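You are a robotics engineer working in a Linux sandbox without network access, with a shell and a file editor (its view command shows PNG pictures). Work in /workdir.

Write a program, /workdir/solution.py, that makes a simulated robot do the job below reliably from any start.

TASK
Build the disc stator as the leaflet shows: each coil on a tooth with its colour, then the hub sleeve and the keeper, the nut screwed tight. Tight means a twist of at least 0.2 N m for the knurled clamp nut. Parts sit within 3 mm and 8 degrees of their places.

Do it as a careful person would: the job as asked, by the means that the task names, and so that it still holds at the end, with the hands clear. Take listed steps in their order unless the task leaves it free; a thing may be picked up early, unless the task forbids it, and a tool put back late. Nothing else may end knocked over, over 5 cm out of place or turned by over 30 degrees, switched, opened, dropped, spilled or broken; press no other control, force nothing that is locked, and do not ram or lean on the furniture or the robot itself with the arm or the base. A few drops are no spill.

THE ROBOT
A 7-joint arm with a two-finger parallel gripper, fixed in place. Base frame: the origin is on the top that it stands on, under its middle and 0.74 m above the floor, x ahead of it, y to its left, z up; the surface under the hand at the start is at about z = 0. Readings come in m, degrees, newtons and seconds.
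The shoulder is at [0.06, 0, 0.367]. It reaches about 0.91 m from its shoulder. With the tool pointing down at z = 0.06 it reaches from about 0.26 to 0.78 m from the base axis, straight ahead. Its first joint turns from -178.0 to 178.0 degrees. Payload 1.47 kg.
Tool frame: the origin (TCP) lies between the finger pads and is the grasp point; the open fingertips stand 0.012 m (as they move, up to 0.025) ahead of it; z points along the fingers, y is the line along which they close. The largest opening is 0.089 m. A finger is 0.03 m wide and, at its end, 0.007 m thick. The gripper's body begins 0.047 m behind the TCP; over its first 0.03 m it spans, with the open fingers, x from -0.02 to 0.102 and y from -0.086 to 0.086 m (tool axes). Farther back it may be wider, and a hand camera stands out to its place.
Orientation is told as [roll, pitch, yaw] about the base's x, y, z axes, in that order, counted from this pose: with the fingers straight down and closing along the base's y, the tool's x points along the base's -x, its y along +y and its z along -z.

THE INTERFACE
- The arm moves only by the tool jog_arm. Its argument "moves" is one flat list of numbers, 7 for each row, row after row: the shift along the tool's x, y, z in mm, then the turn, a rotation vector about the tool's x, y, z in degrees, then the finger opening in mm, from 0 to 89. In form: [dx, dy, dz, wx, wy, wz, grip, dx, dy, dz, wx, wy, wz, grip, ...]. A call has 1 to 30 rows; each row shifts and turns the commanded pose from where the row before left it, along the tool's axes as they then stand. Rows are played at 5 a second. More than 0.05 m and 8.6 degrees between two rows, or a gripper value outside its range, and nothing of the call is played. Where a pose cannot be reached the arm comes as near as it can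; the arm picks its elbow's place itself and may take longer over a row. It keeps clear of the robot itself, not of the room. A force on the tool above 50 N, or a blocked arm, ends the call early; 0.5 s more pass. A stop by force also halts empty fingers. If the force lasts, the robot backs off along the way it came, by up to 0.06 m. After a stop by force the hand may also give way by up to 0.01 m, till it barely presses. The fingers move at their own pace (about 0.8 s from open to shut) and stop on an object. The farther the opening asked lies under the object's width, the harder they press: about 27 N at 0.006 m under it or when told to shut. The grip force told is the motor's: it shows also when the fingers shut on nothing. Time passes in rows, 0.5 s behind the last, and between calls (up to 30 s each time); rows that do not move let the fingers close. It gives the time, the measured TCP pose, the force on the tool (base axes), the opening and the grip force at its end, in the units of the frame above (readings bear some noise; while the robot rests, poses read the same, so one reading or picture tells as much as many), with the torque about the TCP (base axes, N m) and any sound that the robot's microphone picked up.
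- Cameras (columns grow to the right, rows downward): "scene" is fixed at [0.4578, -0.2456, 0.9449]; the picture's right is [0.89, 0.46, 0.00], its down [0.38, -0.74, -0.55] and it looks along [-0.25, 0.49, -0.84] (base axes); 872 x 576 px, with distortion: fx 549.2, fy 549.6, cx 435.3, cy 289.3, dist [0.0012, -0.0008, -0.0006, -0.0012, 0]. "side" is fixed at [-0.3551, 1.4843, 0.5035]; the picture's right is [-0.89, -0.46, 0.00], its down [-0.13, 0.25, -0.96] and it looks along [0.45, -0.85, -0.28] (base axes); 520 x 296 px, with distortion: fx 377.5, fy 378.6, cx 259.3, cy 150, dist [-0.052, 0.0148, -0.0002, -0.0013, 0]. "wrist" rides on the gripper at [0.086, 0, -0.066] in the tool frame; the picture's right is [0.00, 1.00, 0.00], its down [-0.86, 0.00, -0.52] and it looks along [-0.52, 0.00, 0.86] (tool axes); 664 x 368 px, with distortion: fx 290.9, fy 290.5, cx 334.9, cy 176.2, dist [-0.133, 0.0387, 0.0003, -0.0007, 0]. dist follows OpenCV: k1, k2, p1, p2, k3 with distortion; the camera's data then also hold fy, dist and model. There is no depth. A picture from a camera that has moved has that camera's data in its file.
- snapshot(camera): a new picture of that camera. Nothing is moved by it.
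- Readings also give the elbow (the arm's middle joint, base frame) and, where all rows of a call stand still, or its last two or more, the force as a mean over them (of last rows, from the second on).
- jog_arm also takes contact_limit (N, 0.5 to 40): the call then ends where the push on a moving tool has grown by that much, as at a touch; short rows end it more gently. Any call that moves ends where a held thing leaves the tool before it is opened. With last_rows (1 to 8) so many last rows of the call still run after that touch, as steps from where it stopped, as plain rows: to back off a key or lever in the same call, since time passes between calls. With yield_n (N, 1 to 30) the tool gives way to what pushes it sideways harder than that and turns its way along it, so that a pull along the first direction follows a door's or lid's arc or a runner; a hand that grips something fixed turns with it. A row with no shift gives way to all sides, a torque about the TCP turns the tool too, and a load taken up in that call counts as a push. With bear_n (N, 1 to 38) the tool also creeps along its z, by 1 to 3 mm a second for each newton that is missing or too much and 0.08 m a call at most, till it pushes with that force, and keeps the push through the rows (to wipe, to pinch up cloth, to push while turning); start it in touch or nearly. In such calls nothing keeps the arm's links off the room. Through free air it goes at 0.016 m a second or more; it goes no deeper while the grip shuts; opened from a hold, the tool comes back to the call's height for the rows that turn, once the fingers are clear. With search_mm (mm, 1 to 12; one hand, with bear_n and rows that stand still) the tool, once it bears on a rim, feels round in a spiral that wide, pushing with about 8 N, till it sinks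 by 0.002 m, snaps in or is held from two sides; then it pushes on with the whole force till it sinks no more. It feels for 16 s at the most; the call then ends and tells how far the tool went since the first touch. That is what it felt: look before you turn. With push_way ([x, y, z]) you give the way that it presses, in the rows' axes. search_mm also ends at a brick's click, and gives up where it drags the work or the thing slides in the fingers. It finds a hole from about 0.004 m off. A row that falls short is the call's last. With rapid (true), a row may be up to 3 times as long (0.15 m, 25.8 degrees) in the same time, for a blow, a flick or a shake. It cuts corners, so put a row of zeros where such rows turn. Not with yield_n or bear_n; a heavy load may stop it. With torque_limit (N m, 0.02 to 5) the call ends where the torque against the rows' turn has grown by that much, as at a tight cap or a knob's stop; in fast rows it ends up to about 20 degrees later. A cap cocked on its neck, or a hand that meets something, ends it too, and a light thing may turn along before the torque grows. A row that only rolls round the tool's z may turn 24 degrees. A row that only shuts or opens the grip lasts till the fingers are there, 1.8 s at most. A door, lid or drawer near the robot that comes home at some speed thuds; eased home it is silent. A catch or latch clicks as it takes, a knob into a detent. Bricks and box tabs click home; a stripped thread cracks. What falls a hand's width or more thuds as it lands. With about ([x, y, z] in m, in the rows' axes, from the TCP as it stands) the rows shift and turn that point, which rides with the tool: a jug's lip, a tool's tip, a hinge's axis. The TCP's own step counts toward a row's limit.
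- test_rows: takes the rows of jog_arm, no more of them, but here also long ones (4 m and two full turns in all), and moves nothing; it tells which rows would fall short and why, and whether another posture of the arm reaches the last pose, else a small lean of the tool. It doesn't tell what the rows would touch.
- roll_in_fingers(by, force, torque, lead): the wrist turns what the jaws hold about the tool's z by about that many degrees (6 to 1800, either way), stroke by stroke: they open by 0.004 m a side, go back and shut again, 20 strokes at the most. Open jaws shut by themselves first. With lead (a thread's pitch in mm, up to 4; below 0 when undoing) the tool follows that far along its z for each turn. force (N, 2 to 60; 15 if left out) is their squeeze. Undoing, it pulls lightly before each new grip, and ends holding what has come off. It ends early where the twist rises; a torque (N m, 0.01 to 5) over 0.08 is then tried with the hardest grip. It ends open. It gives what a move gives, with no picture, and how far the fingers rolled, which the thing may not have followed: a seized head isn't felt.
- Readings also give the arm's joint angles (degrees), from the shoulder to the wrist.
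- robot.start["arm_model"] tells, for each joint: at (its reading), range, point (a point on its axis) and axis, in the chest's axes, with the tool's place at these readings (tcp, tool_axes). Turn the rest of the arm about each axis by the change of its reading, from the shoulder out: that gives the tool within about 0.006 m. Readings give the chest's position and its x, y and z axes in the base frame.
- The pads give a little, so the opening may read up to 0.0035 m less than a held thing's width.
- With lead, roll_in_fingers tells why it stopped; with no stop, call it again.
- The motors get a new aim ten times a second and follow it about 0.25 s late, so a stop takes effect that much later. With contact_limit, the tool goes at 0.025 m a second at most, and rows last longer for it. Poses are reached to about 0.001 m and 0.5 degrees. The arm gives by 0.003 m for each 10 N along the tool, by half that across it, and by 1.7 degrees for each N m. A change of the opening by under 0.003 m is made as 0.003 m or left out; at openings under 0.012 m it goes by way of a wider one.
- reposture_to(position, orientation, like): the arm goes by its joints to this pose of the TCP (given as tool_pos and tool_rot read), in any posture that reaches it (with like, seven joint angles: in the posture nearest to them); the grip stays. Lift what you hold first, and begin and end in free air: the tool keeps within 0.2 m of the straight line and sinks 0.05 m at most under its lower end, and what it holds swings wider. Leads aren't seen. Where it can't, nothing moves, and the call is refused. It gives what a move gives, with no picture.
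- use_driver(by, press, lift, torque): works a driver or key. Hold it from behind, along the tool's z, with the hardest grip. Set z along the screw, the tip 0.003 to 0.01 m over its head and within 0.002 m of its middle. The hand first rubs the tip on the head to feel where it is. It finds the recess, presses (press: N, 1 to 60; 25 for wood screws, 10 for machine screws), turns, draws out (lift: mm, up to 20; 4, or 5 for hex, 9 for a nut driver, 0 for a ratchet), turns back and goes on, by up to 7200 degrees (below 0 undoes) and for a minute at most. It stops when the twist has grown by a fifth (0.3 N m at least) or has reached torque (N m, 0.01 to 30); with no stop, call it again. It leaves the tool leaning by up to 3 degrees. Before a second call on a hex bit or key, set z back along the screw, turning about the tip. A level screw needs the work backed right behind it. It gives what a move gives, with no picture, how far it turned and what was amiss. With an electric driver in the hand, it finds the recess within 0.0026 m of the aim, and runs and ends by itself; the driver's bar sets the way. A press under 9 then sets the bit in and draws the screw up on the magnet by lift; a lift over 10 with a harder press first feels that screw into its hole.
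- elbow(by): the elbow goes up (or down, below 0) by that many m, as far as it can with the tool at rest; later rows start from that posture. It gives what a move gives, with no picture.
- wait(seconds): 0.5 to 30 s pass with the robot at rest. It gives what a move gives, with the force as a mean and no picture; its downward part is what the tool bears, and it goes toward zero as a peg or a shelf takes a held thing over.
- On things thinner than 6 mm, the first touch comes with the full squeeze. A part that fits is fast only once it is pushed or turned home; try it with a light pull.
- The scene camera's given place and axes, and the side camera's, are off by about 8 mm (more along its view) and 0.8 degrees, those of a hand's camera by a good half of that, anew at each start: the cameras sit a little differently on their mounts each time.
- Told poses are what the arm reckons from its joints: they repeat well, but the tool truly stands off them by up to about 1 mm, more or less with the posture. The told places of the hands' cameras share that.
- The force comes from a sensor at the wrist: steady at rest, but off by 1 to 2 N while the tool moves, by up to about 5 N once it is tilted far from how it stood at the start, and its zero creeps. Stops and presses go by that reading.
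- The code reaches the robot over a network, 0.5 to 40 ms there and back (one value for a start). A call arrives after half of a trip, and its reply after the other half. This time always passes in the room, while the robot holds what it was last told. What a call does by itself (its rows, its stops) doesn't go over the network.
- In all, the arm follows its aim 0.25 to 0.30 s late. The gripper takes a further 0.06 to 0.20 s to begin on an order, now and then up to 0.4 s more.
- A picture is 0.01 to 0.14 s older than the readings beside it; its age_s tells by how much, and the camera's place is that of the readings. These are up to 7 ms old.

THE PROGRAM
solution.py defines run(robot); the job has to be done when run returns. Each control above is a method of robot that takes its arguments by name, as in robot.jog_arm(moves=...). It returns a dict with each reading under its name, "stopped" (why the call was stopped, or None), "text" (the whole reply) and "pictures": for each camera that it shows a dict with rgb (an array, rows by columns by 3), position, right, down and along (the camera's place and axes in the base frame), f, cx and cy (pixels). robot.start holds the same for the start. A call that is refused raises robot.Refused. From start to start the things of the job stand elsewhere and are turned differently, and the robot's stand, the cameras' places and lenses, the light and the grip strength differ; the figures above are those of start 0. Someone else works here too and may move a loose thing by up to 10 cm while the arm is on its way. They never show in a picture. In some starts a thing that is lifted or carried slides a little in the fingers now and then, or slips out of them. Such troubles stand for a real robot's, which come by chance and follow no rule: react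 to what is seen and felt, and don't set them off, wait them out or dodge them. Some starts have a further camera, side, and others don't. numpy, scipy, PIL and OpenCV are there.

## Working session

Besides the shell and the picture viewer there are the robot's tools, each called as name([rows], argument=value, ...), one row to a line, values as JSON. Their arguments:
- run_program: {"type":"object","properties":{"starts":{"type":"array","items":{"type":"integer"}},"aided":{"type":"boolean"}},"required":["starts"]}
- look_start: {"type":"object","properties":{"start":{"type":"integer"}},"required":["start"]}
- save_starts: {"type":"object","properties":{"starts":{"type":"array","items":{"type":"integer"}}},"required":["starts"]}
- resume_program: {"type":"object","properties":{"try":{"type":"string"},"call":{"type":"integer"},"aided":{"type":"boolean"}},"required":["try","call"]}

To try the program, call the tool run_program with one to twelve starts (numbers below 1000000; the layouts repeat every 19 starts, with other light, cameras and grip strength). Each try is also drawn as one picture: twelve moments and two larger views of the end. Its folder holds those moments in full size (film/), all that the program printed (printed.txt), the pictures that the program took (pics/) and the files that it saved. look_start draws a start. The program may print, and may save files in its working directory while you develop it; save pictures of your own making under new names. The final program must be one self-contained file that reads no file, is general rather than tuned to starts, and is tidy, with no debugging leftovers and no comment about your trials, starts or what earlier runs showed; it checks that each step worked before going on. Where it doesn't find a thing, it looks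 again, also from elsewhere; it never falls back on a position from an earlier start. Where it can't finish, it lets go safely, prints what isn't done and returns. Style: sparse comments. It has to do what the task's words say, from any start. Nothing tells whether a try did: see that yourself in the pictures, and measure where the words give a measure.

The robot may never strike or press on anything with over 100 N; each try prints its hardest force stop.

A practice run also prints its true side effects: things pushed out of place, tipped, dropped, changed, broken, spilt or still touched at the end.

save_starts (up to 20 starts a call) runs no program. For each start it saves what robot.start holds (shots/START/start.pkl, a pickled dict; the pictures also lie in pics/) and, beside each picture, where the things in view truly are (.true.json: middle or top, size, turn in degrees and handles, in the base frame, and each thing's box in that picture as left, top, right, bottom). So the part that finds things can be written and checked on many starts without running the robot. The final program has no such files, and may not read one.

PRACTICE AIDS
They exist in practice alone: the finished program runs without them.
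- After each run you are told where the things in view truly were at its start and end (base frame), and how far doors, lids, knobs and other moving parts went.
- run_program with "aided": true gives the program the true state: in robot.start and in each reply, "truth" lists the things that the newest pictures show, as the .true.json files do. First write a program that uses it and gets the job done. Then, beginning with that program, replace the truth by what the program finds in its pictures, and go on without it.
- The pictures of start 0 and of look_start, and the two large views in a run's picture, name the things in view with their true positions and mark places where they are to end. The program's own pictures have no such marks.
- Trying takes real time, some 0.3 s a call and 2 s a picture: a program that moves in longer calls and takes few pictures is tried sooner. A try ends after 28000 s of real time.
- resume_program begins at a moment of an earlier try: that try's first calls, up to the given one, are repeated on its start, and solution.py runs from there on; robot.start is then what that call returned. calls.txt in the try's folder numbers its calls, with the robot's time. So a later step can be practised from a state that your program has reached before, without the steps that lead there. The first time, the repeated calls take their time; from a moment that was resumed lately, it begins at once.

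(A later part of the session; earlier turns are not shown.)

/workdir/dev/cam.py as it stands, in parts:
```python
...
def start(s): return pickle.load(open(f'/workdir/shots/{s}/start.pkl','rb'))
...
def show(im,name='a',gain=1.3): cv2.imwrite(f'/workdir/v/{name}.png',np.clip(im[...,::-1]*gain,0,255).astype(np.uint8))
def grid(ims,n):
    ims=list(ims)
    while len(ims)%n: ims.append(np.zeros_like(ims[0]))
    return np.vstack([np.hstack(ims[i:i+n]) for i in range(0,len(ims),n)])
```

View /workdir/start0/pics/000_scene.png

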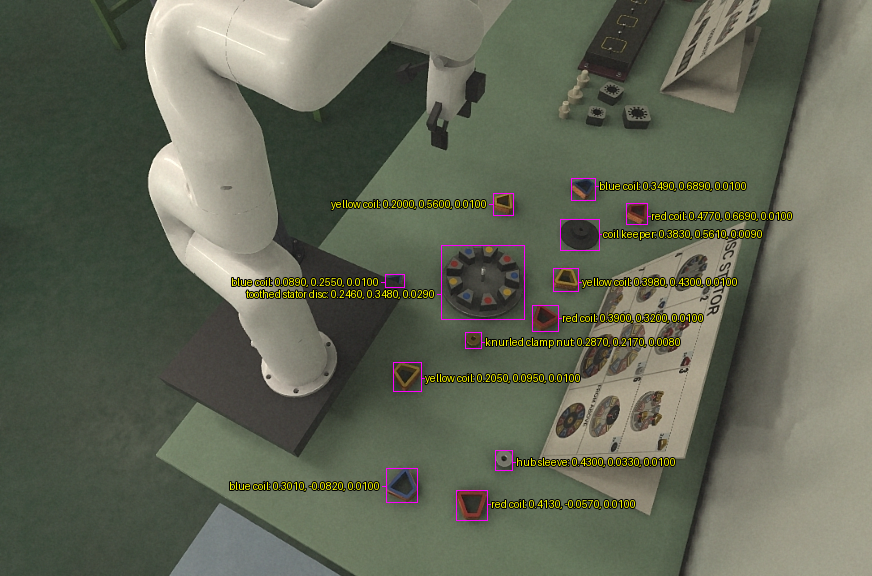

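View /workdir/start0/pics/000_wrist.png

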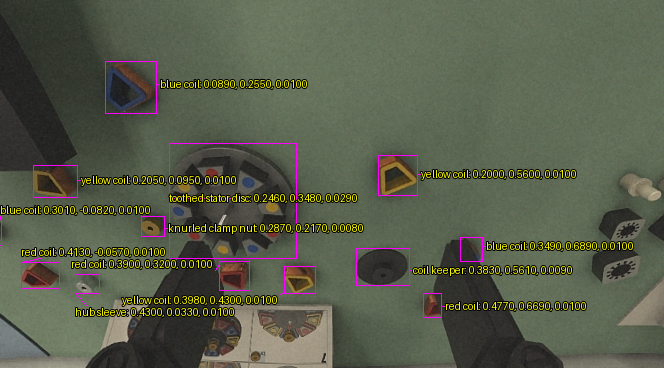

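```bash
cd /workdir; cat dev/t5.py; echo ------; cat dev/sheet.py; ls runs/006_start0 runs/006_start0/pics | head -120; python3 -c "
import pickle;d=pickle.load(open('shots/0/start.pkl','rb'));print(d['arm_model']);print(d.keys())"; python3 -c "import scipy,cv2,numpy;print(scipy.__version__,cv2.__version__,numpy.__version__)"
```

```text
exec(open('t4.py').read().split('# blobs')[0])
x=np.load('cal7.npy')
def shift(x,dz):
    x=x.copy(); c=Cam(D[0]['pictures']['wrist']); x[:3]+=c.R@[0,0,dz]; x[10]+=dz; return x
x=shift(x,0.032-x[10]); print(np.round(x*1000,2))
def trap(a,b,wa,wb,off=0,n=8,m=0.12):
    V=np.array([[a,-wa],[b,-wb],[b,wb],[a,wa]]); P=[];N=[]
    for i in range(4):
        p,q=V[i],V[(i+1)%4]; t=(q-p)/np.linalg.norm(q-p); nn=np.array([t[1],-t[0]])
        for s in np.linspace(m,1-m,n): P.append(p+(q-p)*s+nn*off); N.append(nn)
    return np.c_[P,np.zeros(len(P))],np.c_[N,np.zeros(len(P))]
def coil(pose,sh,z=0.02):
    P1,N1=trap(-sh[0],sh[0],sh[1],sh[2]); P2,N2=trap(-sh[0],sh[0],sh[1],sh[2],sh[3])
    R=Rot.from_rotvec([0,0,pose[2]]).as_matrix()
    return np.r_[P1,P2]@R.T+[pose[0],pose[1],z],np.r_[N1,N2]@R.T
views={0:[12,13,14,15],1:[8,9,16],2:[8,9,16]}
poses=np.array([[0.416,0.518,np.radians(-51)],[0.343,0.606,np.radians(-33)],[0.17,0.634,np.radians(-2)]])
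sh=np.array([0.0155,0.008,0.019,0.0045])
y=np.r_[x,poses.ravel(),sh]
for it,reach in enumerate([8,6,5,4,3,3,3]):
    P,N=dots(y[6:12]); E=[edges(cam(d,y),P,N,3) for d in D[:8]]
    F={(j,k):edges(cam(D[k],y),*coil(y[12+3*j:15+3*j],y[21:]),reach) for j in views for k in views[j]}
    def res(y):
        P,N=dots(y[6:12]); o=[((cam(d,y).px(P)-e)*m).sum(1)[ok] for d,(e,m,ok) in zip(D,E)]
        o+=[((cam(D[k],y).px(coil(y[12+3*j:15+3*j],y[21:])[0])-e)*m).sum(1)[ok] for (j,k),(e,m,ok) in F.items()]
        return np.concatenate(o)
    r=least_squares(res,y,x_scale=1e-3,loss='cauchy',f_scale=0.5,max_nfev=30); y=r.x
    print(np.round(y[:12]*1000,2),np.degrees(y[8]),np.round(y[12:21].reshape(3,3)*[1000,1000,57.296],1).tolist(),np.round(y[21:]*1000,2),np.median(abs(r.fun[-500:])))
np.save('cal7b.npy',y)
def local(c,pose,z,h,res):
    X,Y=np.meshgrid(np.arange(-h,h,res),np.arange(h,-h,-res)); R=Rot.from_rotvec([0,0,pose[2]]).as_matrix()
    uv=c.px(np.stack([X,Y,0*X],-1)@R.T+[pose[0],pose[1],z]).astype(np.float32); im=cv2.remap(c.rgb,uv[...,0],uv[...,1],cv2.INTER_CUBIC)
    for a in np.arange(-h,h,0.005):
        for b in np.arange(-h,h,0.005): cv2.circle(im,(int(round((a+h)/res)),int(round((b+h)/res))),1,(255,255,255) if abs(a)+abs(b)>1e-4 else (0,255,0),-1)
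    return im[:600,:600]
ims=[local(cam(D[k],y),y[12+3*j:15+3*j],0.02,0.03,0.0001) for j,k in [(0,12),(0,14),(2,8)]]
for k,t in [(0,7),(7,6),(6,5)]:
    a=y[8]+t*2*np.pi/9; ims.append(local(cam(D[k],y),[y[6]+0.06*np.cos(a),y[7]+0.06*np.sin(a),a],y[10],0.03,0.0001))
show(grid(ims,3))
------
import sys
from cam import *
run=sys.argv[1]; n=int(sys.argv[2]); ims=[]
for k in sys.argv[3:]:
    d=pickle.load(open(f'../runs/{run}/{k}.pkl','rb'))
    im=list(d['pictures'].values())[0]['rgb'].copy(); cv2.putText(im,k,(5,15),0,0.5,(255,255,255)); ims.append(im)
show(grid(ims,n),gain=1.4)
runs/006_start0:
blu_done.pkl
blu_hand.pkl
blu_in.pkl
blu_over.pkl
blu_pre.pkl
blu_shut.pkl
cal0.pkl
cal1.pkl
cal2.pkl
cal3.pkl
cal4.pkl
calls.txt
film
film.png
kee_done.pkl
kee_hand.pkl
kee_in.pkl
kee_over.pkl
kee_pre.pkl
kee_shut.pkl
nut_done.pkl
nut_hand.pkl
nut_in.pkl
nut_over.pkl
nut_pre.pkl
nut_shut.pkl
pics
printed.txt
red_done.pkl
red_hand.pkl
red_in.pkl
red_over.pkl
red_pre.pkl
red_shut.pkl
roll0.pkl
roll1.pkl
roll2.pkl
sle_done.pkl
sle_hand.pkl
sle_in.pkl
sle_over.pkl
sle_pre.pkl
sle_shut.pkl
solution.py
yel_done.pkl
yel_hand.pkl
yel_in.pkl
yel_over.pkl
yel_pre.pkl
yel_shut.pkl

runs/006_start0/pics:
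000_scene.json
000_scene.png
000_side.json
000_side.png
000_wrist.json
000_wrist.png
002_wrist.json
002_wrist.png
004_wrist.json
004_wrist.png
007_wrist.json
007_wrist.png
009_wrist.json
009_wrist.png
012_wrist.json
012_wrist.png
018_wrist.json
018_wrist.png
022_wrist.json
022_wrist.png
024_wrist.json
024_wrist.png
030_wrist.json
030_wrist.png
033_wrist.json
033_wrist.png
036_wrist.json
036_wrist.png
044_wrist.json
044_wrist.png
048_wrist.json
048_wrist.png
050_wrist.json
050_wrist.png
055_wrist.json
055_wrist.png
057_wrist.json
057_wrist.png
060_wrist.json
060_wrist.png
065_wrist.json
065_wrist.png
069_wrist.json
069_wrist.png
071_wrist.json
071_wrist.png
074_wrist.json
074_wrist.png
077_wrist.json
077_wrist.png
080_wrist.json
080_wrist.png
085_wrist.json
085_wrist.png
088_wrist.json
088_wrist.png
091_wrist.json
091_wrist.png
093_wrist.json
093_wrist.png
097_wrist.json
097_wrist.png
100_wrist.json
100_wrist.png
105_wrist.json
105_wrist.png
108_wrist.json
{'at': [79.2, 8.18, 5.77, 119.88, -1.03, 51.95, -94.39], 'range': [[-175.0, 175.0], [-116.0, 118.0], [-175.0, 175.0], [-3.0, 181.0], [-175.0, 175.0], [-95.0, 178.0], [-175.0, 175.0]], 'point': [[0.06, 0.0, 0.0], [0.06, 0.0, 0.0], [0.0678, 0.041, 0.2901], [0.0723, 0.0927, 0.2826], [0.0983, 0.4092, 0.1327], [0.0983, 0.4092, 0.1327], [0.1042, 0.485, 0.0357]], 'axis': [[0.0, 0.0, 1.0], [-0.9823, 0.1873, 0.0], [0.0267, 0.1398, 0.9898], [-0.996, 0.0886, 0.0143], [0.061, 0.7854, -0.616], [-0.997, 0.0775, 0.0001], [-0.0001, 0.0004, -1.0]], 'slides': [False, False, False, False, False, False, False], 'tcp': [0.1042, 0.4851, -0.1141], 'tool_axes': [[-1.0, 0.0011, 0.0001], [0.0011, 1.0, 0.0004], [-0.0001, 0.0004, -1.0]]}
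dict_keys(['stopped', 'text', 'time_s', 'tool_pos', 'tool_rot', 'ft_force', 'moment', 'grip_width', 'grip_force', 'joint angles', 'elbow', 'chest position', 'chest axes', 'pictures', 'arm_model'])
1.16.1 4.12.0 2.3.5
```

```bash
cd /workdir/dev; python3 sheet.py 006_start0 3 red_pre red_hand red_over blu_over sle_pre sle_over kee_pre kee_over nut_pre nut_over nut_in yel_done; cat t4.py
```

```text
from cam import *
from scipy.optimize import least_squares
from scipy.spatial.transform import Rotation as Rot
from scipy.ndimage import map_coordinates
D=[pickle.load(open(f'../runs/005_start7/s{k:02d}.pkl','rb')) for k in range(17)]
def cam(d,x):
    c=Cam(d['pictures']['wrist']); c.c=c.c+x[:3]@c.R; c.R=Rot.from_rotvec(x[3:6]).as_matrix().T@c.R
    return c
def edges(c,P,N,reach=4):
    uv=c.px(P); n=c.px(P+N*1e-4)-uv
    T=np.cross([0,0,1],N); t=c.px(P+T*1e-4)-uv; m=np.stack([t[:,1],-t[:,0]],1); m*=np.sign((m*n).sum(1))[:,None]; m/=np.linalg.norm(m,axis=1)[:,None]
    s=np.arange(-reach,reach+.01,.25); q=uv[:,None]+s[None,:,None]*m[:,None]
    I=np.stack([map_coordinates(c.rgb[...,k].astype(float),[q[...,1],q[...,0]],order=1,cval=np.nan) for k in range(3)],-1)
    a=I[:,:4].mean(1); b=I[:,-4:].mean(1); dd=b-a; w=((I-a[:,None])*dd[:,None]).sum(2)/(dd*dd).sum(1)[:,None]
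    e=reach-np.clip(w,-.2,1.2).mean(1)*(2*reach+.25)+.125
    ok=np.isfinite(e)&(np.linalg.norm(dd,axis=1)>25)
    return uv+e[:,None]*m,m,ok
th=np.linspace(0,2*np.pi,24,endpoint=False); U=np.stack([np.cos(th),np.sin(th),0*th],1)
def dots(g):
    cx,cy,yaw,R,z,r=g
    return np.concatenate([[cx+R*np.cos(yaw+k*2*np.pi/9),cy+R*np.sin(yaw+k*2*np.pi/9),z]+U*r for k in range(9)]),np.tile(U,(9,1))
# blobs
obs=[]
for i,d in enumerate(D[:8]):
    c=cam(d,np.zeros(6)); f=c.rgb.astype(float); sat=(f.max(2)-f.min(2))/(f.max(2)+10)
    n,l,st,ce=cv2.connectedComponentsWithStats((sat>0.38).astype(np.uint8))
    for k in range(1,n):
        if st[k,4]>60 and st[k,4]>0.65*st[k,2]*st[k,3] and st[k,1]>0:
            p=c.on(ce[k],0.032)-[0.234,0.413,0]
            if 0.04<np.hypot(*p[:2])<0.08: obs.append((i,ce[k],np.arctan2(p[1],p[0])))
y0=np.radians(-112)
def res(x):
    o=[]
    for i,uv,a in obs:
        k=np.round((a-y0)/(2*np.pi/9)); aa=x[8]+k*2*np.pi/9
        o.append(cam(D[i],x).px([x[6]+x[9]*np.cos(aa),x[7]+x[9]*np.sin(aa),x[10]])-uv)
    return np.ravel(o)
r=least_squares(res,np.r_[np.zeros(6),0.234,0.413,y0,0.06,0.032],x_scale=1e-3,loss='soft_l1'); x=np.r_[r.x,0.007]
print(len(obs),np.round(x*1000,2),np.std(r.fun))
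for it in range(3):
    P,N=dots(x[6:]); E=[edges(cam(d,x),P,N,3) for d in D[:8]]
    def res(x):
        P,N=dots(x[6:]); return np.concatenate([((cam(d,x).px(P)-e)*m).sum(1)[ok] for d,(e,m,ok) in zip(D,E)])
    r=least_squares(res,x,x_scale=1e-3,loss='cauchy',f_scale=0.4); x=r.x
    print(np.round(x*1000,2),np.degrees(x[3:6]),np.degrees(x[8]),np.median(abs(r.fun)))
np.save('cal7.npy',x)
P,N=dots(x[6:])
for d in D[:8]:
    c=cam(d,x); e,m,ok=edges(c,P,N,3)
    r=least_squares(lambda y:((c.px(dots(np.r_[y[:3],x[9],y[3],x[11]])[0])-e)*m).sum(1)[ok],x[[6,7,8,10]],x_scale=1e-3,loss='cauchy',f_scale=0.4)
    print(np.round((r.x-x[[6,7,8,10]])*1000,2),np.median(abs(r.fun)))
res=0.0002
ims=[cam(D[0],x).top(x[6]-0.09,x[6]+0.09,x[7]-0.09,x[7]+0.09,x[10],res)]
c=cam(D[14],x); ims.append(c.top(0.416-0.03,0.416+0.03,0.518-0.03,0.518+0.03,0.02,res/3)[:900,:900])
show(np.hstack([i[:900] for i in ims]))
```

View /workdir/v/a.png

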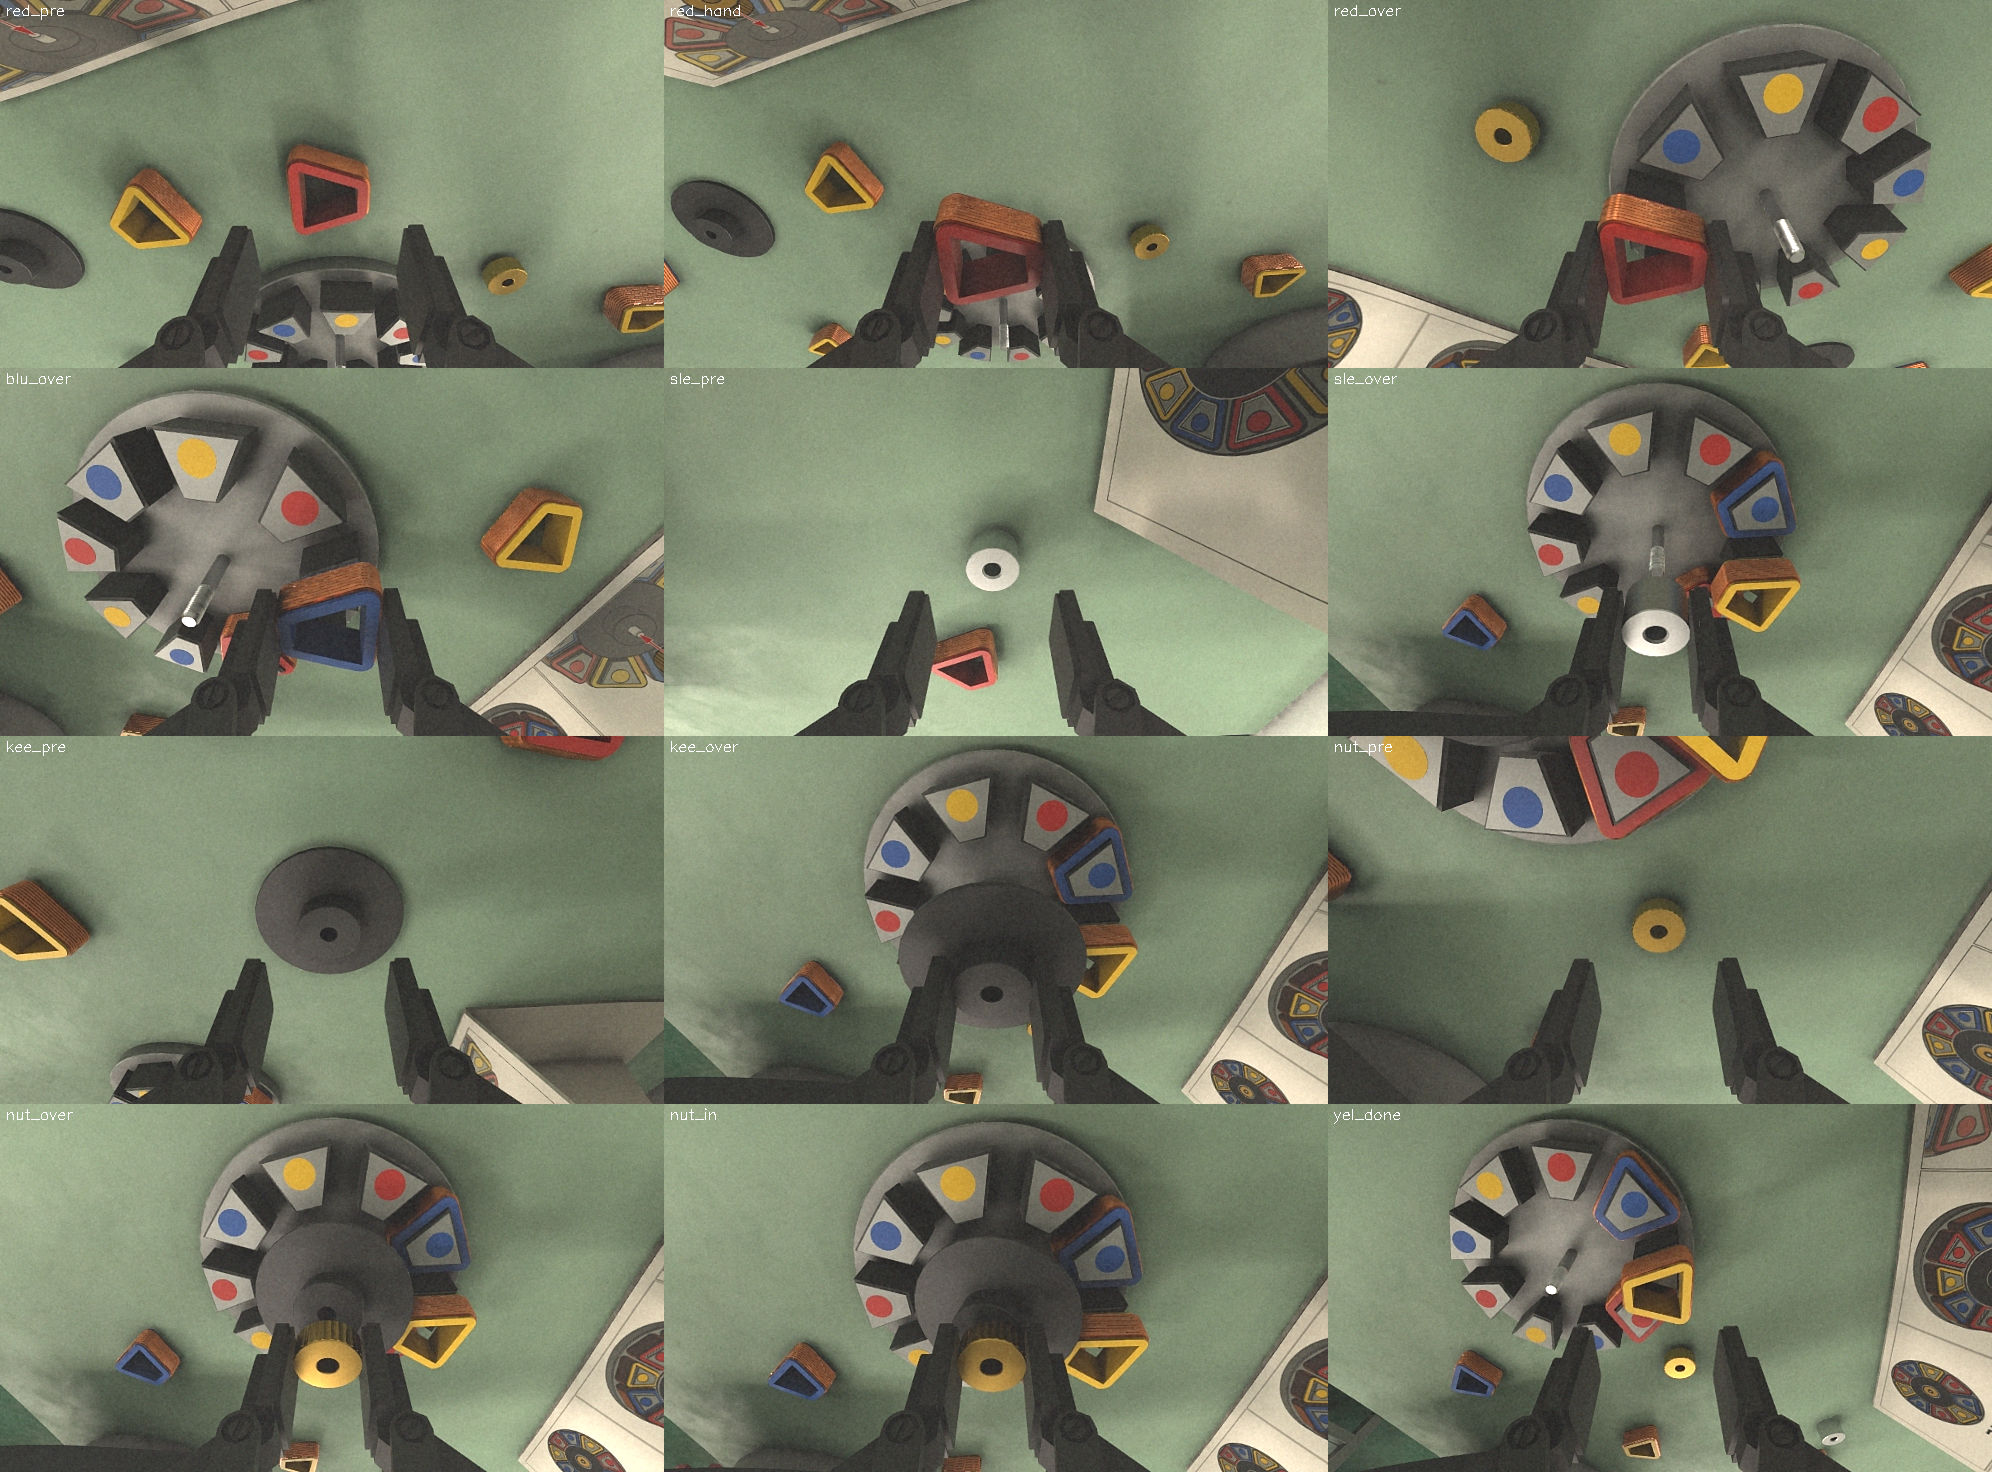

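```bash
mkdir -p /workdir/src && cd /workdir/src && df -h /workdir | tail -1
cat > a_head.py <<'EOF'
"""Builds the disc stator: nine coils by colour, the hub sleeve, the keeper and the clamp nut."""
import heapq
from dataclasses import dataclass
from functools import lru_cache

import cv2
import numpy as np
from scipy.ndimage import gaussian_filter1d
from scipy.optimize import least_squares
from scipy.spatial.transform import Rotation

rad = np.radians
norm = np.linalg.norm
FLIP = np.diag([1.0, -1.0, -1.0])

# The robot
SHOULDER = np.array([0.06, 0.0, 0.367])
UPPER_ARM, FOREARM, WRIST_BACK, WRIST_ASIDE = 0.2977, 0.3512, 0.247, 0.076
PLATE = np.array([[-0.135, -0.135, 0.075], [0.14, 0.215, 0.10]])
PILLARS = [(0.0, 0.0, 0.12, 0.075), (0.06, 0.0, 0.068, 0.42),
           (-0.10, 0.17, 0.027, 2.0), (-0.10, 0.17, 0.043, 0.115)]  # x, y, radius, top
MAX_TWIST = rad(150)

# The things; each one's frame lies in the middle of its underside
LEAFLET_WIDTH, LEAFLET_DEPTH, LEAFLET_RIDGE, LEAFLET_TOP = 0.42, 0.193, 0.153, 0.265
DISC_RADIUS, DISC_FLOOR, TOOTH_TOP, STUD_TOP = 0.085, 0.012, 0.0358, 0.058
TOOTH_CIRCLE, DOT_CIRCLE, DOT_RADIUS = 0.0595, 0.0634, 0.0075
TOOTH_ANGLES = rad(40.0) * np.arange(9)
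COIL_HOLE = np.array([[-0.0145, -0.0075], [0.0145, -0.01807], [0.0145, 0.01807], [-0.0145, 0.0075]])
COIL_RIM, COIL_WALL = 0.00514, 0.0065
COLOURS = ("red", "yellow", "blue")


@dataclass(frozen=True)
class Kind:
    name: str
    count: int
    height: float
    radius: float
    seat: float
    width: float
    face: float = 0.0
    bore: float = 0.0

    @property
    def coil(self):
        return self.name in COLOURS


COILS = [Kind(colour, 3, 0.020, 0.030, DISC_FLOOR, 0.042) for colour in COLOURS]
SLEEVE = Kind("sleeve", 1, 0.020, 0.014, DISC_FLOOR, 0.028, 0.0137, 0.0054)
KEEPER = Kind("keeper", 1, 0.018, 0.042, 0.032, 0.0334, 0.0167, 0.0046)
NUT = Kind("nut", 1, 0.016, 0.014, 0.050, 0.0275, 0.0135, 0.0046)
KINDS = COILS + [SLEEVE, KEEPER, NUT]


@dataclass(eq=False)
class Part:
    kind: Kind
    pose: np.ndarray
    score: float = 0.0


class Trouble(Exception):
    """A step went wrong and may be tried again."""


# ---------------------------------------------------------------- frames

def frame(position=(0.0, 0.0, 0.0), rotation=None):
    pose = np.eye(4)
    pose[:3, 3] = position
    if rotation is not None:
        pose[:3, :3] = rotation
    return pose


def turn(vector):
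    return cv2.Rodrigues(np.asarray(vector, float))[0]


def flat(x, y, yaw=0.0, z=0.0):
    return frame((x, y, z), turn((0, 0, yaw)))


def nudge(six):
    return frame(six[:3], turn(six[3:]))


def as_six(pose):
    return np.r_[pose[:3, 3], Rotation.from_matrix(pose[:3, :3]).as_rotvec()]


def inverse(pose):
    return frame(-pose[:3, 3] @ pose[:3, :3], pose[:3, :3].T)


def place(pose, points):
    return points @ np.swapaxes(pose[..., :3, :3], -1, -2) + pose[..., None, :3, 3]


def raised(pose, by):
    return frame((0, 0, by)) @ pose


def yaw_of(pose):
    return np.arctan2(pose[1, 0], pose[0, 0])


def tilt_of(pose):
    return np.arccos(min(1.0, abs(pose[2, 2])))


def apart(a, b):
    return norm(a[:2, 3] - b[:2, 3])


def wrap(angle):
    return (angle + np.pi) % (2 * np.pi) - np.pi


def ring(radius, z=0.0, count=24):
    angles = np.linspace(0, 2 * np.pi, count, endpoint=False)
    return np.c_[radius * np.cos(angles), radius * np.sin(angles), np.full(count, z)]


def pose_at(polar):
    """Tool poses from rows of (bearing, reach, height, twist, lean outward, lean sideways)."""
    bearing, reach, height, twist, outward, sideways = np.atleast_2d(polar).T
    zero = np.zeros_like(bearing)
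    rotation = (Rotation.from_rotvec(np.c_[zero, zero, bearing])
                * Rotation.from_rotvec(np.c_[sideways, -outward, zero])
                * Rotation.from_rotvec(np.c_[zero, zero, -twist]))
    poses = np.tile(np.eye(4), (len(bearing), 1, 1))
    poses[:, :3, :3] = rotation.as_matrix() @ FLIP
    poses[:, :3, 3] = np.c_[SHOULDER[0] + reach * np.cos(bearing), reach * np.sin(bearing), height]
    return poses


def polar_of(pose):
    x, y = pose[:2, 3] - SHOULDER[:2]
    bearing = np.arctan2(y, x)
    rotation = turn((0, 0, -bearing)) @ pose[:3, :3] @ FLIP
    lean = np.array([-rotation[1, 2], rotation[0, 2], 0.0])
    lean *= np.arccos(np.clip(rotation[2, 2], -1, 1)) / max(norm(lean), 1e-9)
    twist = -yaw_of(turn(-lean) @ rotation)
    return np.array([bearing, np.hypot(x, y), pose[2, 3], twist, -lean[1], lean[0]])


def sweep(a, b, step=0.04, angle=rad(8)):
    """Poses along the straight line between two polar poses, both ends included."""
    change = b - a
    length = norm([change[0] * max(a[1], b[1]), change[1], change[2]])
    turning = abs(change[0] - change[3]) + norm(change[4:]) + abs(change[0]) * max(norm(a[4:]), norm(b[4:]))
    return pose_at(np.linspace(a, b, int(max(length / step, turning / angle)) + 2))


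# ---------------------------------------------------------------- shapes

def tip_ahead(opening):
    return np.interp(opening, [0, 0.028, 0.042, 0.055, 0.070, 0.089],
                     [0.0243, 0.0248, 0.0237, 0.0219, 0.0184, 0.0121])


def finger_blocks(opening):
    """One finger as stacked sections of (z, half width, inner y, outer y) in tool axes."""
    tip, half = tip_ahead(opening), opening / 2
    knuckle = np.interp(opening, [0, 0.036, 0.056, 0.089], [0.058, 0.069, 0.076, 0.087])
    level = np.interp(opening, [0.036, 0.056, 0.089], [-0.052, -0.058, -0.075])
    return [((tip, 0.015, half, half + 0.008), (tip - 0.030, 0.015, half, half + 0.013)),
            ((tip - 0.030, 0.016, half, half + 0.015), (tip - 0.052, 0.018, half, half + 0.023)),
            ((tip - 0.052, 0.016, half, half + 0.023), (level, 0.008, 0.02, knuckle)),
            ((level, 0.008, 0.02, knuckle), (-0.10, 0.008, 0.02, 0.055))]


def shell(low, high, spacing):
    """Points on the skin between two rectangles, each given as (z, x0, x1, y0, y1)."""
    def steps(length):
        return np.linspace(0, 1, int(np.ceil(abs(length) / spacing)) + 1)

    points = []
    levels = steps(high[0] - low[0])
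    for share in levels:
        z, x0, x1, y0, y1 = np.add(low, share * np.subtract(high, low))
        u, v = np.meshgrid(steps(x1 - x0), steps(y1 - y0))
        keep = (u % 1 == 0) | (v % 1 == 0) | (share == 0)
        points.append(np.c_[x0 + u[keep] * (x1 - x0), y0 + v[keep] * (y1 - y0), np.full(keep.sum(), z)])
    return np.vstack(points)


@lru_cache(maxsize=None)
def hand_points(opening_mm):
    finger = np.vstack([shell((a[0], -a[1], *a[1:]), (b[0], -b[1], *b[1:]), spacing)
                        for (a, b), spacing in zip(finger_blocks(opening_mm / 1000), (0.008, 0.013, 0.02, 0.02))])
    body = [((-0.047, -0.020, 0.020, -0.052, 0.052), (-0.075, -0.024, 0.024, -0.052, 0.052), 0.013),
            ((-0.090, -0.032, 0.032, -0.052, 0.052), (-0.155, -0.038, 0.038, -0.048, 0.048), 0.022),
            ((-0.086, -0.055, -0.032, -0.022, 0.022), (-0.124, -0.055, -0.032, -0.022, 0.022), 0.016),
            ((-0.068, 0.077, 0.111, -0.014, 0.014), (-0.104, 0.077, 0.111, -0.014, 0.014), 0.018),
            ((-0.105, 0.060, 0.095, -0.010, 0.010), (-0.135, 0.037, 0.050, -0.010, 0.010), 0.020)]
    return np.vstack([finger, finger * (1, -1, 1), ring(0.05, -0.17, 16), ring(0.042, -0.20, 12)]
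                     + [shell(*block) for block in body])


def coil_edge(offset, z, count=8, inset=0.1):
    """Points along the four sides of a coil's hole, moved outward, and their normals."""
    points, normals = [], []
    for a, b in zip(COIL_HOLE, np.roll(COIL_HOLE, -1, 0)):
        outward = np.array([b[1] - a[1], a[0] - b[0]]) / norm(b - a)
        for share in np.linspace(inset, 1 - inset, count):
            points.append([*(a + share * (b - a) + offset * outward), z])
            normals.append([*outward, 0.0])
    return np.array(points), np.array(normals)


COIL_SIDES = coil_edge(0.0, 0.0, 1, 0.5)


def beyond_hole(points):
    """How far points in a coil's frame lie outside of its hole."""
    middles, normals = COIL_SIDES
    return (points[..., :2] @ normals[:, :2].T - (middles * normals).sum(1)).max(-1)


@lru_cache(maxsize=None)
def outline(kind):
    if kind.coil:
        return np.vstack([coil_edge(COIL_WALL, z, 4, 0.0)[0] for z in (0.0, kind.height)])
    return np.vstack([ring(kind.radius, 0.0, 16), ring(kind.radius, 0.003, 16), ring(kind.face, kind.height, 16)])


def part_distance(part, points):
    local = place(inverse(part.pose), points)
    kind, radial, z = part.kind, norm(local[:, :2], axis=1), local[:, 2]
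    if kind.coil:
        return np.maximum.reduce([beyond_hole(local) - COIL_WALL, radial - kind.radius, z - kind.height])
    return np.minimum(np.maximum(radial - kind.radius, z - 0.004), np.maximum(radial - kind.face, z - kind.height))


def arm_balls(poses):
    """Middles of balls that cover wrist and forearm with the elbow up, and the shoulder-wrist span."""
    along = poses[:, :3, 2]
    neck = poses[:, :3, 3] - WRIST_BACK * along
    inward = (SHOULDER - neck) * (1, 1, 0)
    inward -= along * (inward * along).sum(1, keepdims=True)
    wrist = neck + WRIST_ASIDE * inward / norm(inward, axis=1, keepdims=True)
    span = norm(wrist - SHOULDER, axis=1, keepdims=True)
    line = (wrist - SHOULDER) / span
    up = (0, 0, 1) - line * line[:, 2:]
    foot = (span ** 2 + UPPER_ARM ** 2 - FOREARM ** 2) / (2 * span)
    rise = np.sqrt(np.maximum(UPPER_ARM ** 2 - foot ** 2, 0))
    elbow = SHOULDER + foot * line + rise * up / norm(up, axis=1, keepdims=True)
    balls = [neck, (neck + wrist) / 2] + [wrist + share * (elbow - wrist) for share in (0, 0.15, 0.3, 0.5, 0.7)]
    return np.stack(balls, 1), span[:, 0]
EOF
cat > b_arm.py <<'EOF'


# ---------------------------------------------------------------- the arm

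class Arm:
    def __init__(self, robot):
        self.robot = robot
        self.opening = 0.089
        self.read(robot.start)

    def read(self, reply):
        self.reply = reply
        rotation = Rotation.from_euler("xyz", reply["tool_rot"], degrees=True).as_matrix()
        self.pose = frame(reply["tool_pos"], rotation @ np.diag([-1.0, 1.0, -1.0]))
        self.width = reply["grip_width"]
        return reply

    def rows(self, poses, opening):
        rows = []
        for a, b in zip(poses, poses[1:]):
            six = as_six(inverse(a) @ b)
            rows += [*(1000 * six[:3]), *np.degrees(six[3:]), 1000 * opening]
        return [float(value) for value in rows]

    def follow(self, poses, **options):
        """Goes from where the tool is through these poses; tells why it stopped, if it did."""
        for first in range(0, len(poses), 30):
            rows = self.rows([self.pose, *poses[first:first + 30]], self.opening)
            stopped = self.read(self.robot.jog_arm(moves=rows, **options))["stopped"]
            if stopped:
                return stopped
        return None

    def line(self, goal, step=0.03, **options):
        six = as_six(inverse(self.pose) @ goal)
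        count = int(max(norm(six[:3]) / step, norm(six[3:]) / rad(8))) + 1
        return self.follow([self.pose @ nudge(six * (i + 1) / count) for i in range(count)], **options)

    def swing(self, polar):
        return self.follow(sweep(polar_of(self.pose), polar)[1:])

    def grip(self, opening):
        self.opening = opening
        self.read(self.robot.jog_arm(moves=[0, 0, 0, 0, 0, 0, 1000 * opening]))

    def reaches(self, poses, opening):
        reply = self.robot.test_rows(moves=self.rows([self.pose, *poses], opening))
        return not reply.get("would fall short")

    def unfold(self):
        """Rises, draws in, and takes a posture with the elbow up and the wrist in mid-range."""
        self.line(raised(self.pose, max(0.0, 0.38 - self.pose[2, 3])), step=0.04)
        polar = polar_of(self.pose)
        polar[1] = 0.30
        self.line(pose_at(polar)[0], step=0.04)
        bearing = float(np.degrees(polar[0]))
        self.read(self.robot.reposture_to(position=self.pose[:3, 3].tolist(),
                                          orientation=[0, 0, float(np.degrees(wrap(polar[0] + np.pi)))],
                                          like=[bearing, -30, 0, 130, 0, 80, 0]))

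    def lift_elbow(self):
        wrist = arm_balls(self.pose[None])[0][0, 2] - SHOULDER
        elbow = np.array(self.reply["elbow"]) - SHOULDER
        if abs(wrist[0] * elbow[1] - wrist[1] * elbow[0]) / norm(wrist[:2]) > 0.07:
            self.read(self.robot.elbow(by=0.2))
EOF
cat > c_view.py <<'EOF'


# ---------------------------------------------------------------- pictures

def chroma(rgb):
    logs = np.log(rgb + 4.0)
    return logs[..., ::2] - logs[..., 1:2]


class Camera:
    """What is known about the wrist camera: the error of its mount and the table's colour in it."""

    def __init__(self):
        self.error = np.eye(4)
        self.table = None

    def learn_table(self, rgb):
        pixels = cv2.resize(rgb[:220], None, fx=0.2, fy=0.2, interpolation=cv2.INTER_AREA).reshape(-1, 3)
        pixels = pixels[pixels[:, 1] > 0.55 * np.percentile(pixels[:, 1], 75)]
        tints = chroma(pixels)
        near = norm(tints[:, None] - tints[None, ::10], axis=2) < 0.025
        common = near.sum(0) > 0.3 * near.sum(0).max()
        greenest = np.argmin(np.where(common, tints[::10].sum(1), np.inf))
        self.table = np.median(pixels[norm(tints - tints[::10][greenest], axis=1) < 0.06], axis=0)


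class View:
    def __init__(self, camera, picture, tool, opening):
        self.camera, self.tool = camera, tool
        self.rgb = np.asarray(picture["rgb"], np.float32)
        self.told = frame(picture["position"], np.array([picture["right"], picture["down"], picture["along"]]).T)
        self.focal = np.array([picture["f"], picture.get("fy", picture["f"])])
        self.centre = np.array([picture["cx"], picture["cy"]])
        self.dist = picture.get("dist", (0.0,) * 5)
        self.clear = np.ones(self.rgb.shape[:2], np.float32)
        for side in (1, -1):
            for block in finger_blocks(opening)[:3]:
                self.hide(place(tool, np.array([(x, side * y, z) for z, half, inner, outer in block
                                                for x in (-half, half) for y in (inner, outer + 0.003)])))
        if camera.table is None:
            camera.learn_table(self.rgb)

    @property
    def pose(self):
        return self.told @ self.camera.error

    def project(self, points, pose=None):
        pose = self.pose if pose is None else pose
        local = (points - pose[:3, 3]) @ pose[:3, :3]
        depth = np.maximum(local[..., 2], 0.005)
        x, y = np.clip(local[..., 0] / depth, -4, 4), np.clip(local[..., 1] / depth, -4, 4)
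        k1, k2, p1, p2, k3 = self.dist
        r2 = x * x + y * y
        gain = 1 + r2 * (k1 + r2 * (k2 + r2 * k3))
        bent = np.stack([x * gain + 2 * p1 * x * y + p2 * (r2 + 2 * x * x),
                         y * gain + 2 * p2 * x * y + p1 * (r2 + 2 * y * y)], -1)
        return np.where(local[..., 2:] > 0.005, bent * self.focal + self.centre, -1000.0)

    def hide(self, points):
        cv2.fillConvexPoly(self.clear, cv2.convexHull(np.round(self.project(points)).astype(np.int32)), 0.0)

    @staticmethod
    def sample(image, pixels):
        spots = pixels.astype(np.float32).reshape(len(pixels), -1, 2)
        values = cv2.remap(image, spots, None, cv2.INTER_LINEAR)
        return values.reshape(pixels.shape[:-1] + image.shape[2:])

    def tint(self, rgb):
        return chroma(rgb) - chroma(self.camera.table)

    def bare(self):
        """1 where the picture shows bare table or floor."""
        red, blue = np.moveaxis(self.tint(cv2.GaussianBlur(self.rgb, (0, 0), 1.5)), -1, 0)
        mask = (red + blue < 0.11) & (red - blue < 0.12) & (blue - red < 0.3)
        return cv2.morphologyEx(mask * self.clear, cv2.MORPH_OPEN, np.ones((5, 5), np.uint8))
EOF
cat > d_room.py <<'EOF'


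# ---------------------------------------------------------------- the room

class Room:
    """Free space as the pictures have proved it; whatever is unproved counts as an obstacle."""
    CELL, CORNER, SIZE = 0.005, np.array([-0.7, -1.0]), (360, 400)
    LEVELS = (0.0, 0.03, 0.06, 0.12, 0.20, 0.30)

    def __init__(self):
        self.cells = np.moveaxis(np.indices(self.SIZE), 0, -1) * self.CELL + self.CORNER
        self.free = np.zeros((len(self.LEVELS), *self.SIZE), bool)
        self.gaps = None
        self.leaflet = None
        self.disc = None
        self.parts = []

    def carve(self, view):
        bare = view.bare()
        for level, z in enumerate(self.LEVELS):
            if z < view.pose[2, 3] - 0.08:
                points = np.dstack([self.cells, np.full(self.SIZE, z)])
                near = norm(self.cells - view.pose[:2, 3], axis=2) < 2.2 * (view.pose[2, 3] - z)
                self.free[level:] |= near & (view.sample(bare, view.project(points)) > 0.9)
        self.gaps = None

    def index(self, points):
        cell = np.round((points[..., :2] - self.CORNER) / self.CELL).astype(int)
        return np.clip(cell[..., 0], 0, self.SIZE[0] - 1), np.clip(cell[..., 1], 0, self.SIZE[1] - 1)

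    def find_leaflet(self):
        """Finds the leaflet's foot: a straight edge of its width with bare table ahead and at both ends."""
        table = self.free[0].astype(np.float32)
        half = LEAFLET_WIDTH / 2
        spots = np.moveaxis(np.indices((340, 340)), 0, -1) * self.CELL - 0.85

        def mean(total, u0, u1, v0, v1):
            u0, u1, v0, v1 = (60 + int(round(value / self.CELL)) for value in (u0, u1, v0, v1))
            box = [total[u:u + 340, v:v + 340] for u in (u0, u1) for v in (v0, v1)]
            return (box[0] - box[1] - box[2] + box[3]) / ((u1 - u0) * (v1 - v0))

        best = 0.0
        for yaw in rad(np.arange(-180, 180, 2.0)):
            world = spots @ turn((0, 0, yaw))[:2, :2].T + (0.2, 0.0)
            total = cv2.integral(np.pad(table[self.index(world)], 60))
            ahead = mean(total, -0.015, 0, -half, half)
            foot = 1 - mean(total, 0, 0.015, -half, half)
            body = 1 - mean(total, 0.015, LEAFLET_RIDGE, -half, half)
            ends = [mean(total, 0, 0.02, v, v + 0.05) for v in (-half - 0.05, half)]
            score = ahead * foot * body ** 2 * np.minimum(*ends) ** 0.3 * (ends[0] + ends[1]) ** 0.1
            if score.max() > max(best, 0.62):
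                best = score.max()
                spot = world[np.unravel_index(score.argmax(), score.shape)]
                self.leaflet = flat(*spot, yaw) @ frame((-self.CELL / 2, -self.CELL / 2, 0))
        self.gaps = None
        return best

    def leaflet_distance(self, points):
        u, v, z = np.moveaxis(place(inverse(self.leaflet), points), -1, 0)
        face = (LEAFLET_RIDGE * z - LEAFLET_TOP * u) / np.hypot(LEAFLET_RIDGE, LEAFLET_TOP)
        return np.maximum.reduce([face, abs(v) - LEAFLET_WIDTH / 2, u - LEAFLET_DEPTH, z - LEAFLET_TOP])

    def excuse(self, pose, radius):
        """Takes a known thing out of the map, as it has a model of its own."""
        self.free[:, norm(self.cells - pose[:2, 3], axis=2) < radius] = True
        self.gaps = None

    def measure_gaps(self):
        known = ((self.cells > PLATE[0, :2] - 0.025) & (self.cells < PLATE[1, :2] + 0.025)).all(2)
        if self.leaflet is not None:
            known |= self.leaflet_distance(np.dstack([self.cells, np.zeros(self.SIZE)])) < 0.02
        self.gaps = []
        for z, free in zip(self.LEVELS, self.free):
            speck = np.ones((3, 3) if z < 0.1 else (13, 13), np.uint8)
            blocked = cv2.morphologyEx((~free & ~known).astype(np.uint8), cv2.MORPH_OPEN, speck)
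            self.gaps.append(cv2.distanceTransform(1 - blocked, cv2.DIST_L2, 5) * self.CELL)

    def fixed_distance(self, points):
        """Distance to the leaflet and to all that is not known to be free."""
        if self.gaps is None:
            self.measure_gaps()
        cell, z = self.index(points), points[:, 2]
        distances = [np.maximum(gap[cell], z - top) for gap, top in zip(self.gaps, self.LEVELS[1:] + (9.0,))]
        if self.leaflet is not None:
            distances.append(self.leaflet_distance(points) - 0.003)
        return np.minimum.reduce(distances)

    def distance(self, points, disc=True, skip=None):
        distance = self.fixed_distance(points)
        outside = np.maximum(PLATE[0] - points, points - PLATE[1])
        distance = np.minimum(distance, norm(np.maximum(outside, 0), axis=1) + np.minimum(outside.max(1), 0))
        pillars = list(PILLARS)
        if disc and self.disc is not None:
            x, y = self.disc[:2, 3]
            pillars += [(x, y, DISC_RADIUS, TOOTH_TOP), (x, y, 0.012, STUD_TOP)]
        for x, y, radius, top in pillars:
            aside = np.hypot(points[:, 0] - x, points[:, 1] - y) - radius
            distance = np.minimum(distance, np.maximum(aside, points[:, 2] - top))
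        low = np.flatnonzero(points[:, 2] < 0.06)
        for part in self.parts:
            near = low[norm(points[low, :2] - part.pose[:2, 3], axis=1) < 0.08]
            if part is not skip and len(near):
                distance[near] = np.minimum(distance[near], part_distance(part, points[near]))
        return distance

    def clearance(self, poses, points, **options):
        """For each tool pose, the least room around the given tool points and the arm; -1 if out of reach."""
        poses = np.reshape(poses, (-1, 4, 4))
        balls, span = arm_balls(poses)
        hand = self.distance(place(poses, points).reshape(-1, 3), **options).reshape(len(poses), -1).min(1)
        arm = self.fixed_distance(balls.reshape(-1, 3)).reshape(len(poses), -1).min(1) - 0.05
        return np.where((span > 0.17) & (span < 0.644), np.minimum(hand, arm), -1.0)

    def route(self, start, goal, points, carrying=False):
        """The cheapest chain of polar poses from start to goal with room to spare, or None."""
        ends = self.clearance(pose_at([start, goal]), points)
        nodes, margins = [start, goal], list(np.minimum(0.015, ends - 0.002))
        for end in (start, goal):
            for height in {end[2], *(z for z in (0.075, 0.11, 0.16, 0.38) if z > end[2] + 0.01)}:
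                for reach in {end[1], end[1] + 0.05, max(end[1] - 0.08, 0.2), 0.2, 0.3, 0.42}:
                    nodes += [np.r_[end[0], reach, height, end[3:]], np.r_[end[0], reach, height, 0, 0, 0]]
                for shift in (-0.07, 0.07):
                    nodes.append(np.r_[end[0] + shift / end[1], end[1], height, end[3] + shift / end[1], end[4:]])
        room = self.clearance(pose_at(nodes[2:]), points)
        nodes = np.array(nodes[:2] + [node for node, free in zip(nodes[2:], room) if free > 0.009])
        margins += list(np.minimum(0.015, room[room > 0.009] - 0.002))

        def cost(a, b):
            change = b - a
            length = norm([change[0] * (a[1] + b[1]) / 2, change[1], change[2]])
            turning = abs(change[0] - change[3]) + norm(change[4:])
            return length * (1 + carrying * 4 * (a[2] + b[2])) + 0.2 * turning + 0.1

        queue, done = [(0.0, 0.0, (0,))], set()
        while queue:
            _, spent, chain = heapq.heappop(queue)
            last = chain[-1]
            if last in done:
                continue
            if len(chain) > 1:
                room = self.clearance(sweep(nodes[chain[-2]], nodes[last], 0.015, rad(8)), points)
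                if room.min() < min(margins[chain[-2]], margins[last]):
                    continue
            if last == 1:
                return nodes[list(chain[1:])]
            done.add(last)
            for other in set(range(len(nodes))) - done:
                total = spent + cost(nodes[last], nodes[other])
                ahead = cost(nodes[other], goal) if other != 1 else 0.0
                if len(chain) < 5 or other == 1:
                    heapq.heappush(queue, (total + 1.3 * ahead, total, chain + (other,)))
        return None
EOF
cat > z_hook.py <<'EOF'


import pickle as _pickle, time as _time
class _Recorder:
    def __init__(s, robot):
        s._r = robot; s.Refused = robot.Refused; s.start = robot.start; s._f = open('log.pkl', 'wb'); s._save('start', {}, robot.start)
    def _save(s, name, k, d):
        d = dict(d)
        if d.get('pictures'):
            d['pictures'] = {c: {**p, 'rgb': cv2.imencode('.png', np.asarray(p['rgb']))[1]} for c, p in d['pictures'].items()}
        _pickle.dump((name, k, d), s._f); s._f.flush()
    def __getattr__(s, name):
        def call(**k):
            try: d = getattr(s._r, name)(**k)
            except s.Refused as e:
                s._save(name, k, {'refused': str(e)}); raise
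            s._save(name, k, d); return d
        return call
_run = run
def run(robot):
    t = _time.time(); c = _time.process_time()
    try: _run(_Recorder(robot))
    finally: print('real %.0f s, cpu %.0f s' % (_time.time() - t, _time.process_time() - c))
EOF
cat > ../dev/lib.py <<'EOF'
import pickle, glob, sys, json, numpy as np, cv2
def load(parts='a b c d e f g'):
    src=''.join(open(f).read() for p in parts.split() for f in sorted(glob.glob(f'/workdir/src/{p}_*.py')))
    open('/workdir/dev/core.py','w').write(src)
load()
sys.path.insert(0,'/workdir/dev')
from core import *
from cam import start, truth, show, grid
def log(run):
    f=open(glob.glob(f'/workdir/runs/{run}*/log.pkl')[0],'rb'); out=[]
    while True:
        try: n,k,d=pickle.load(f)
        except EOFError: return out
        for p in (d.get('pictures') or {}).values(): p['rgb']=cv2.imdecode(p['rgb'],1)
        out.append((n,k,d))
def tool(d): return frame(d['tool_pos'],Rotation.from_euler('xyz',d['tool_rot'],degrees=True).as_matrix()@np.diag([-1.,1,-1]))
def views(run,cam=None):
    cam=cam or Camera(); out=[]
    for i,(n,k,d) in enumerate(log(run)):
        if 'tool_pos' in d: last=d
        if n=='snapshot' and 'wrist' in d['pictures']:
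            v=View(cam,d['pictures']['wrist'],tool(last),last['grip_width']); v.call=i; v.truth=d.get('truth'); out.append(v)
    return out
def roommap(room):
    im=np.zeros(room.SIZE+(3,),np.float32)
    for f in room.free: im+=f[...,None]*np.array([25,40,25])
    P=np.dstack([room.cells,np.zeros(room.SIZE)])
    if room.leaflet is not None:
        d=room.leaflet_distance(P); im[(d<0.0)&(d>-0.007)]=(255,0,0)
    o=np.maximum(PLATE[0,:2]-room.cells,room.cells-PLATE[1,:2]).max(2); im[abs(o)<0.003]=(0,0,255)
    return np.ascontiguousarray(im[::-1,::-1])
EOF
cd ../dev; cat > u1.py <<'EOF'
from lib import *
ims=[]
for s in range(0,38,2):
    d=start(s); c=Camera(); v=View(c,d['pictures']['wrist'],tool(d),d['grip_width'])
    print(s,np.round(c.table),np.round(chroma(c.table),2),end='; ')
    im=v.rgb.copy(); b=v.bare(); im[b>0]*=(0.6,1,0.6); im[v.clear==0]+=(50,0,0)
    ims.append(cv2.resize(im,None,fx=0.7,fy=0.7,interpolation=cv2.INTER_AREA))
show(grid(ims,4))
p=pose_at([0.3,0.4,0.2,1.0,0.3,-0.2])[0]; print(polar_of(p)); print(len(hand_points(56)))
EOF
python3 u1.py
```

```text
/dev/vda        252G  1.7G   80G   3% /
0 [ 96. 107.  86.] [-0.11 -0.21]; 2 [103. 121. 104.] [-0.15 -0.15]; 4 [ 90. 107.  91.] [-0.17 -0.15]; 6 [ 99. 113.  90.] [-0.13 -0.22]; 8 [ 90. 109.  97.] [-0.19 -0.12]; 10 [ 98. 118. 105.] [-0.18 -0.11]; 12 [104. 127. 111.] [-0.19 -0.13]; 14 [ 94. 105.  87.] [-0.1  -0.18]; 16 [84. 95. 82.] [-0.12 -0.14]; 18 [ 98. 116. 102.] [-0.17 -0.13]; 20 [116. 128. 106.] [-0.09 -0.19]; 22 [ 93. 104.  84.] [-0.1  -0.21]; 24 [ 92. 109.  95.] [-0.16 -0.13]; 26 [79. 97. 87.] [-0.2 -0.1]; 28 [127. 136. 112.] [-0.07 -0.19]; 30 [85. 98. 83.] [-0.14 -0.17]; 32 [ 92. 103.  83.] [-0.11 -0.21]; 34 [ 93. 104.  85.] [-0.11 -0.19]; 36 [ 88. 106.  93.] [-0.18 -0.12]; [ 0.3  0.4  0.2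  1.   0.3 -0.2]
606
```

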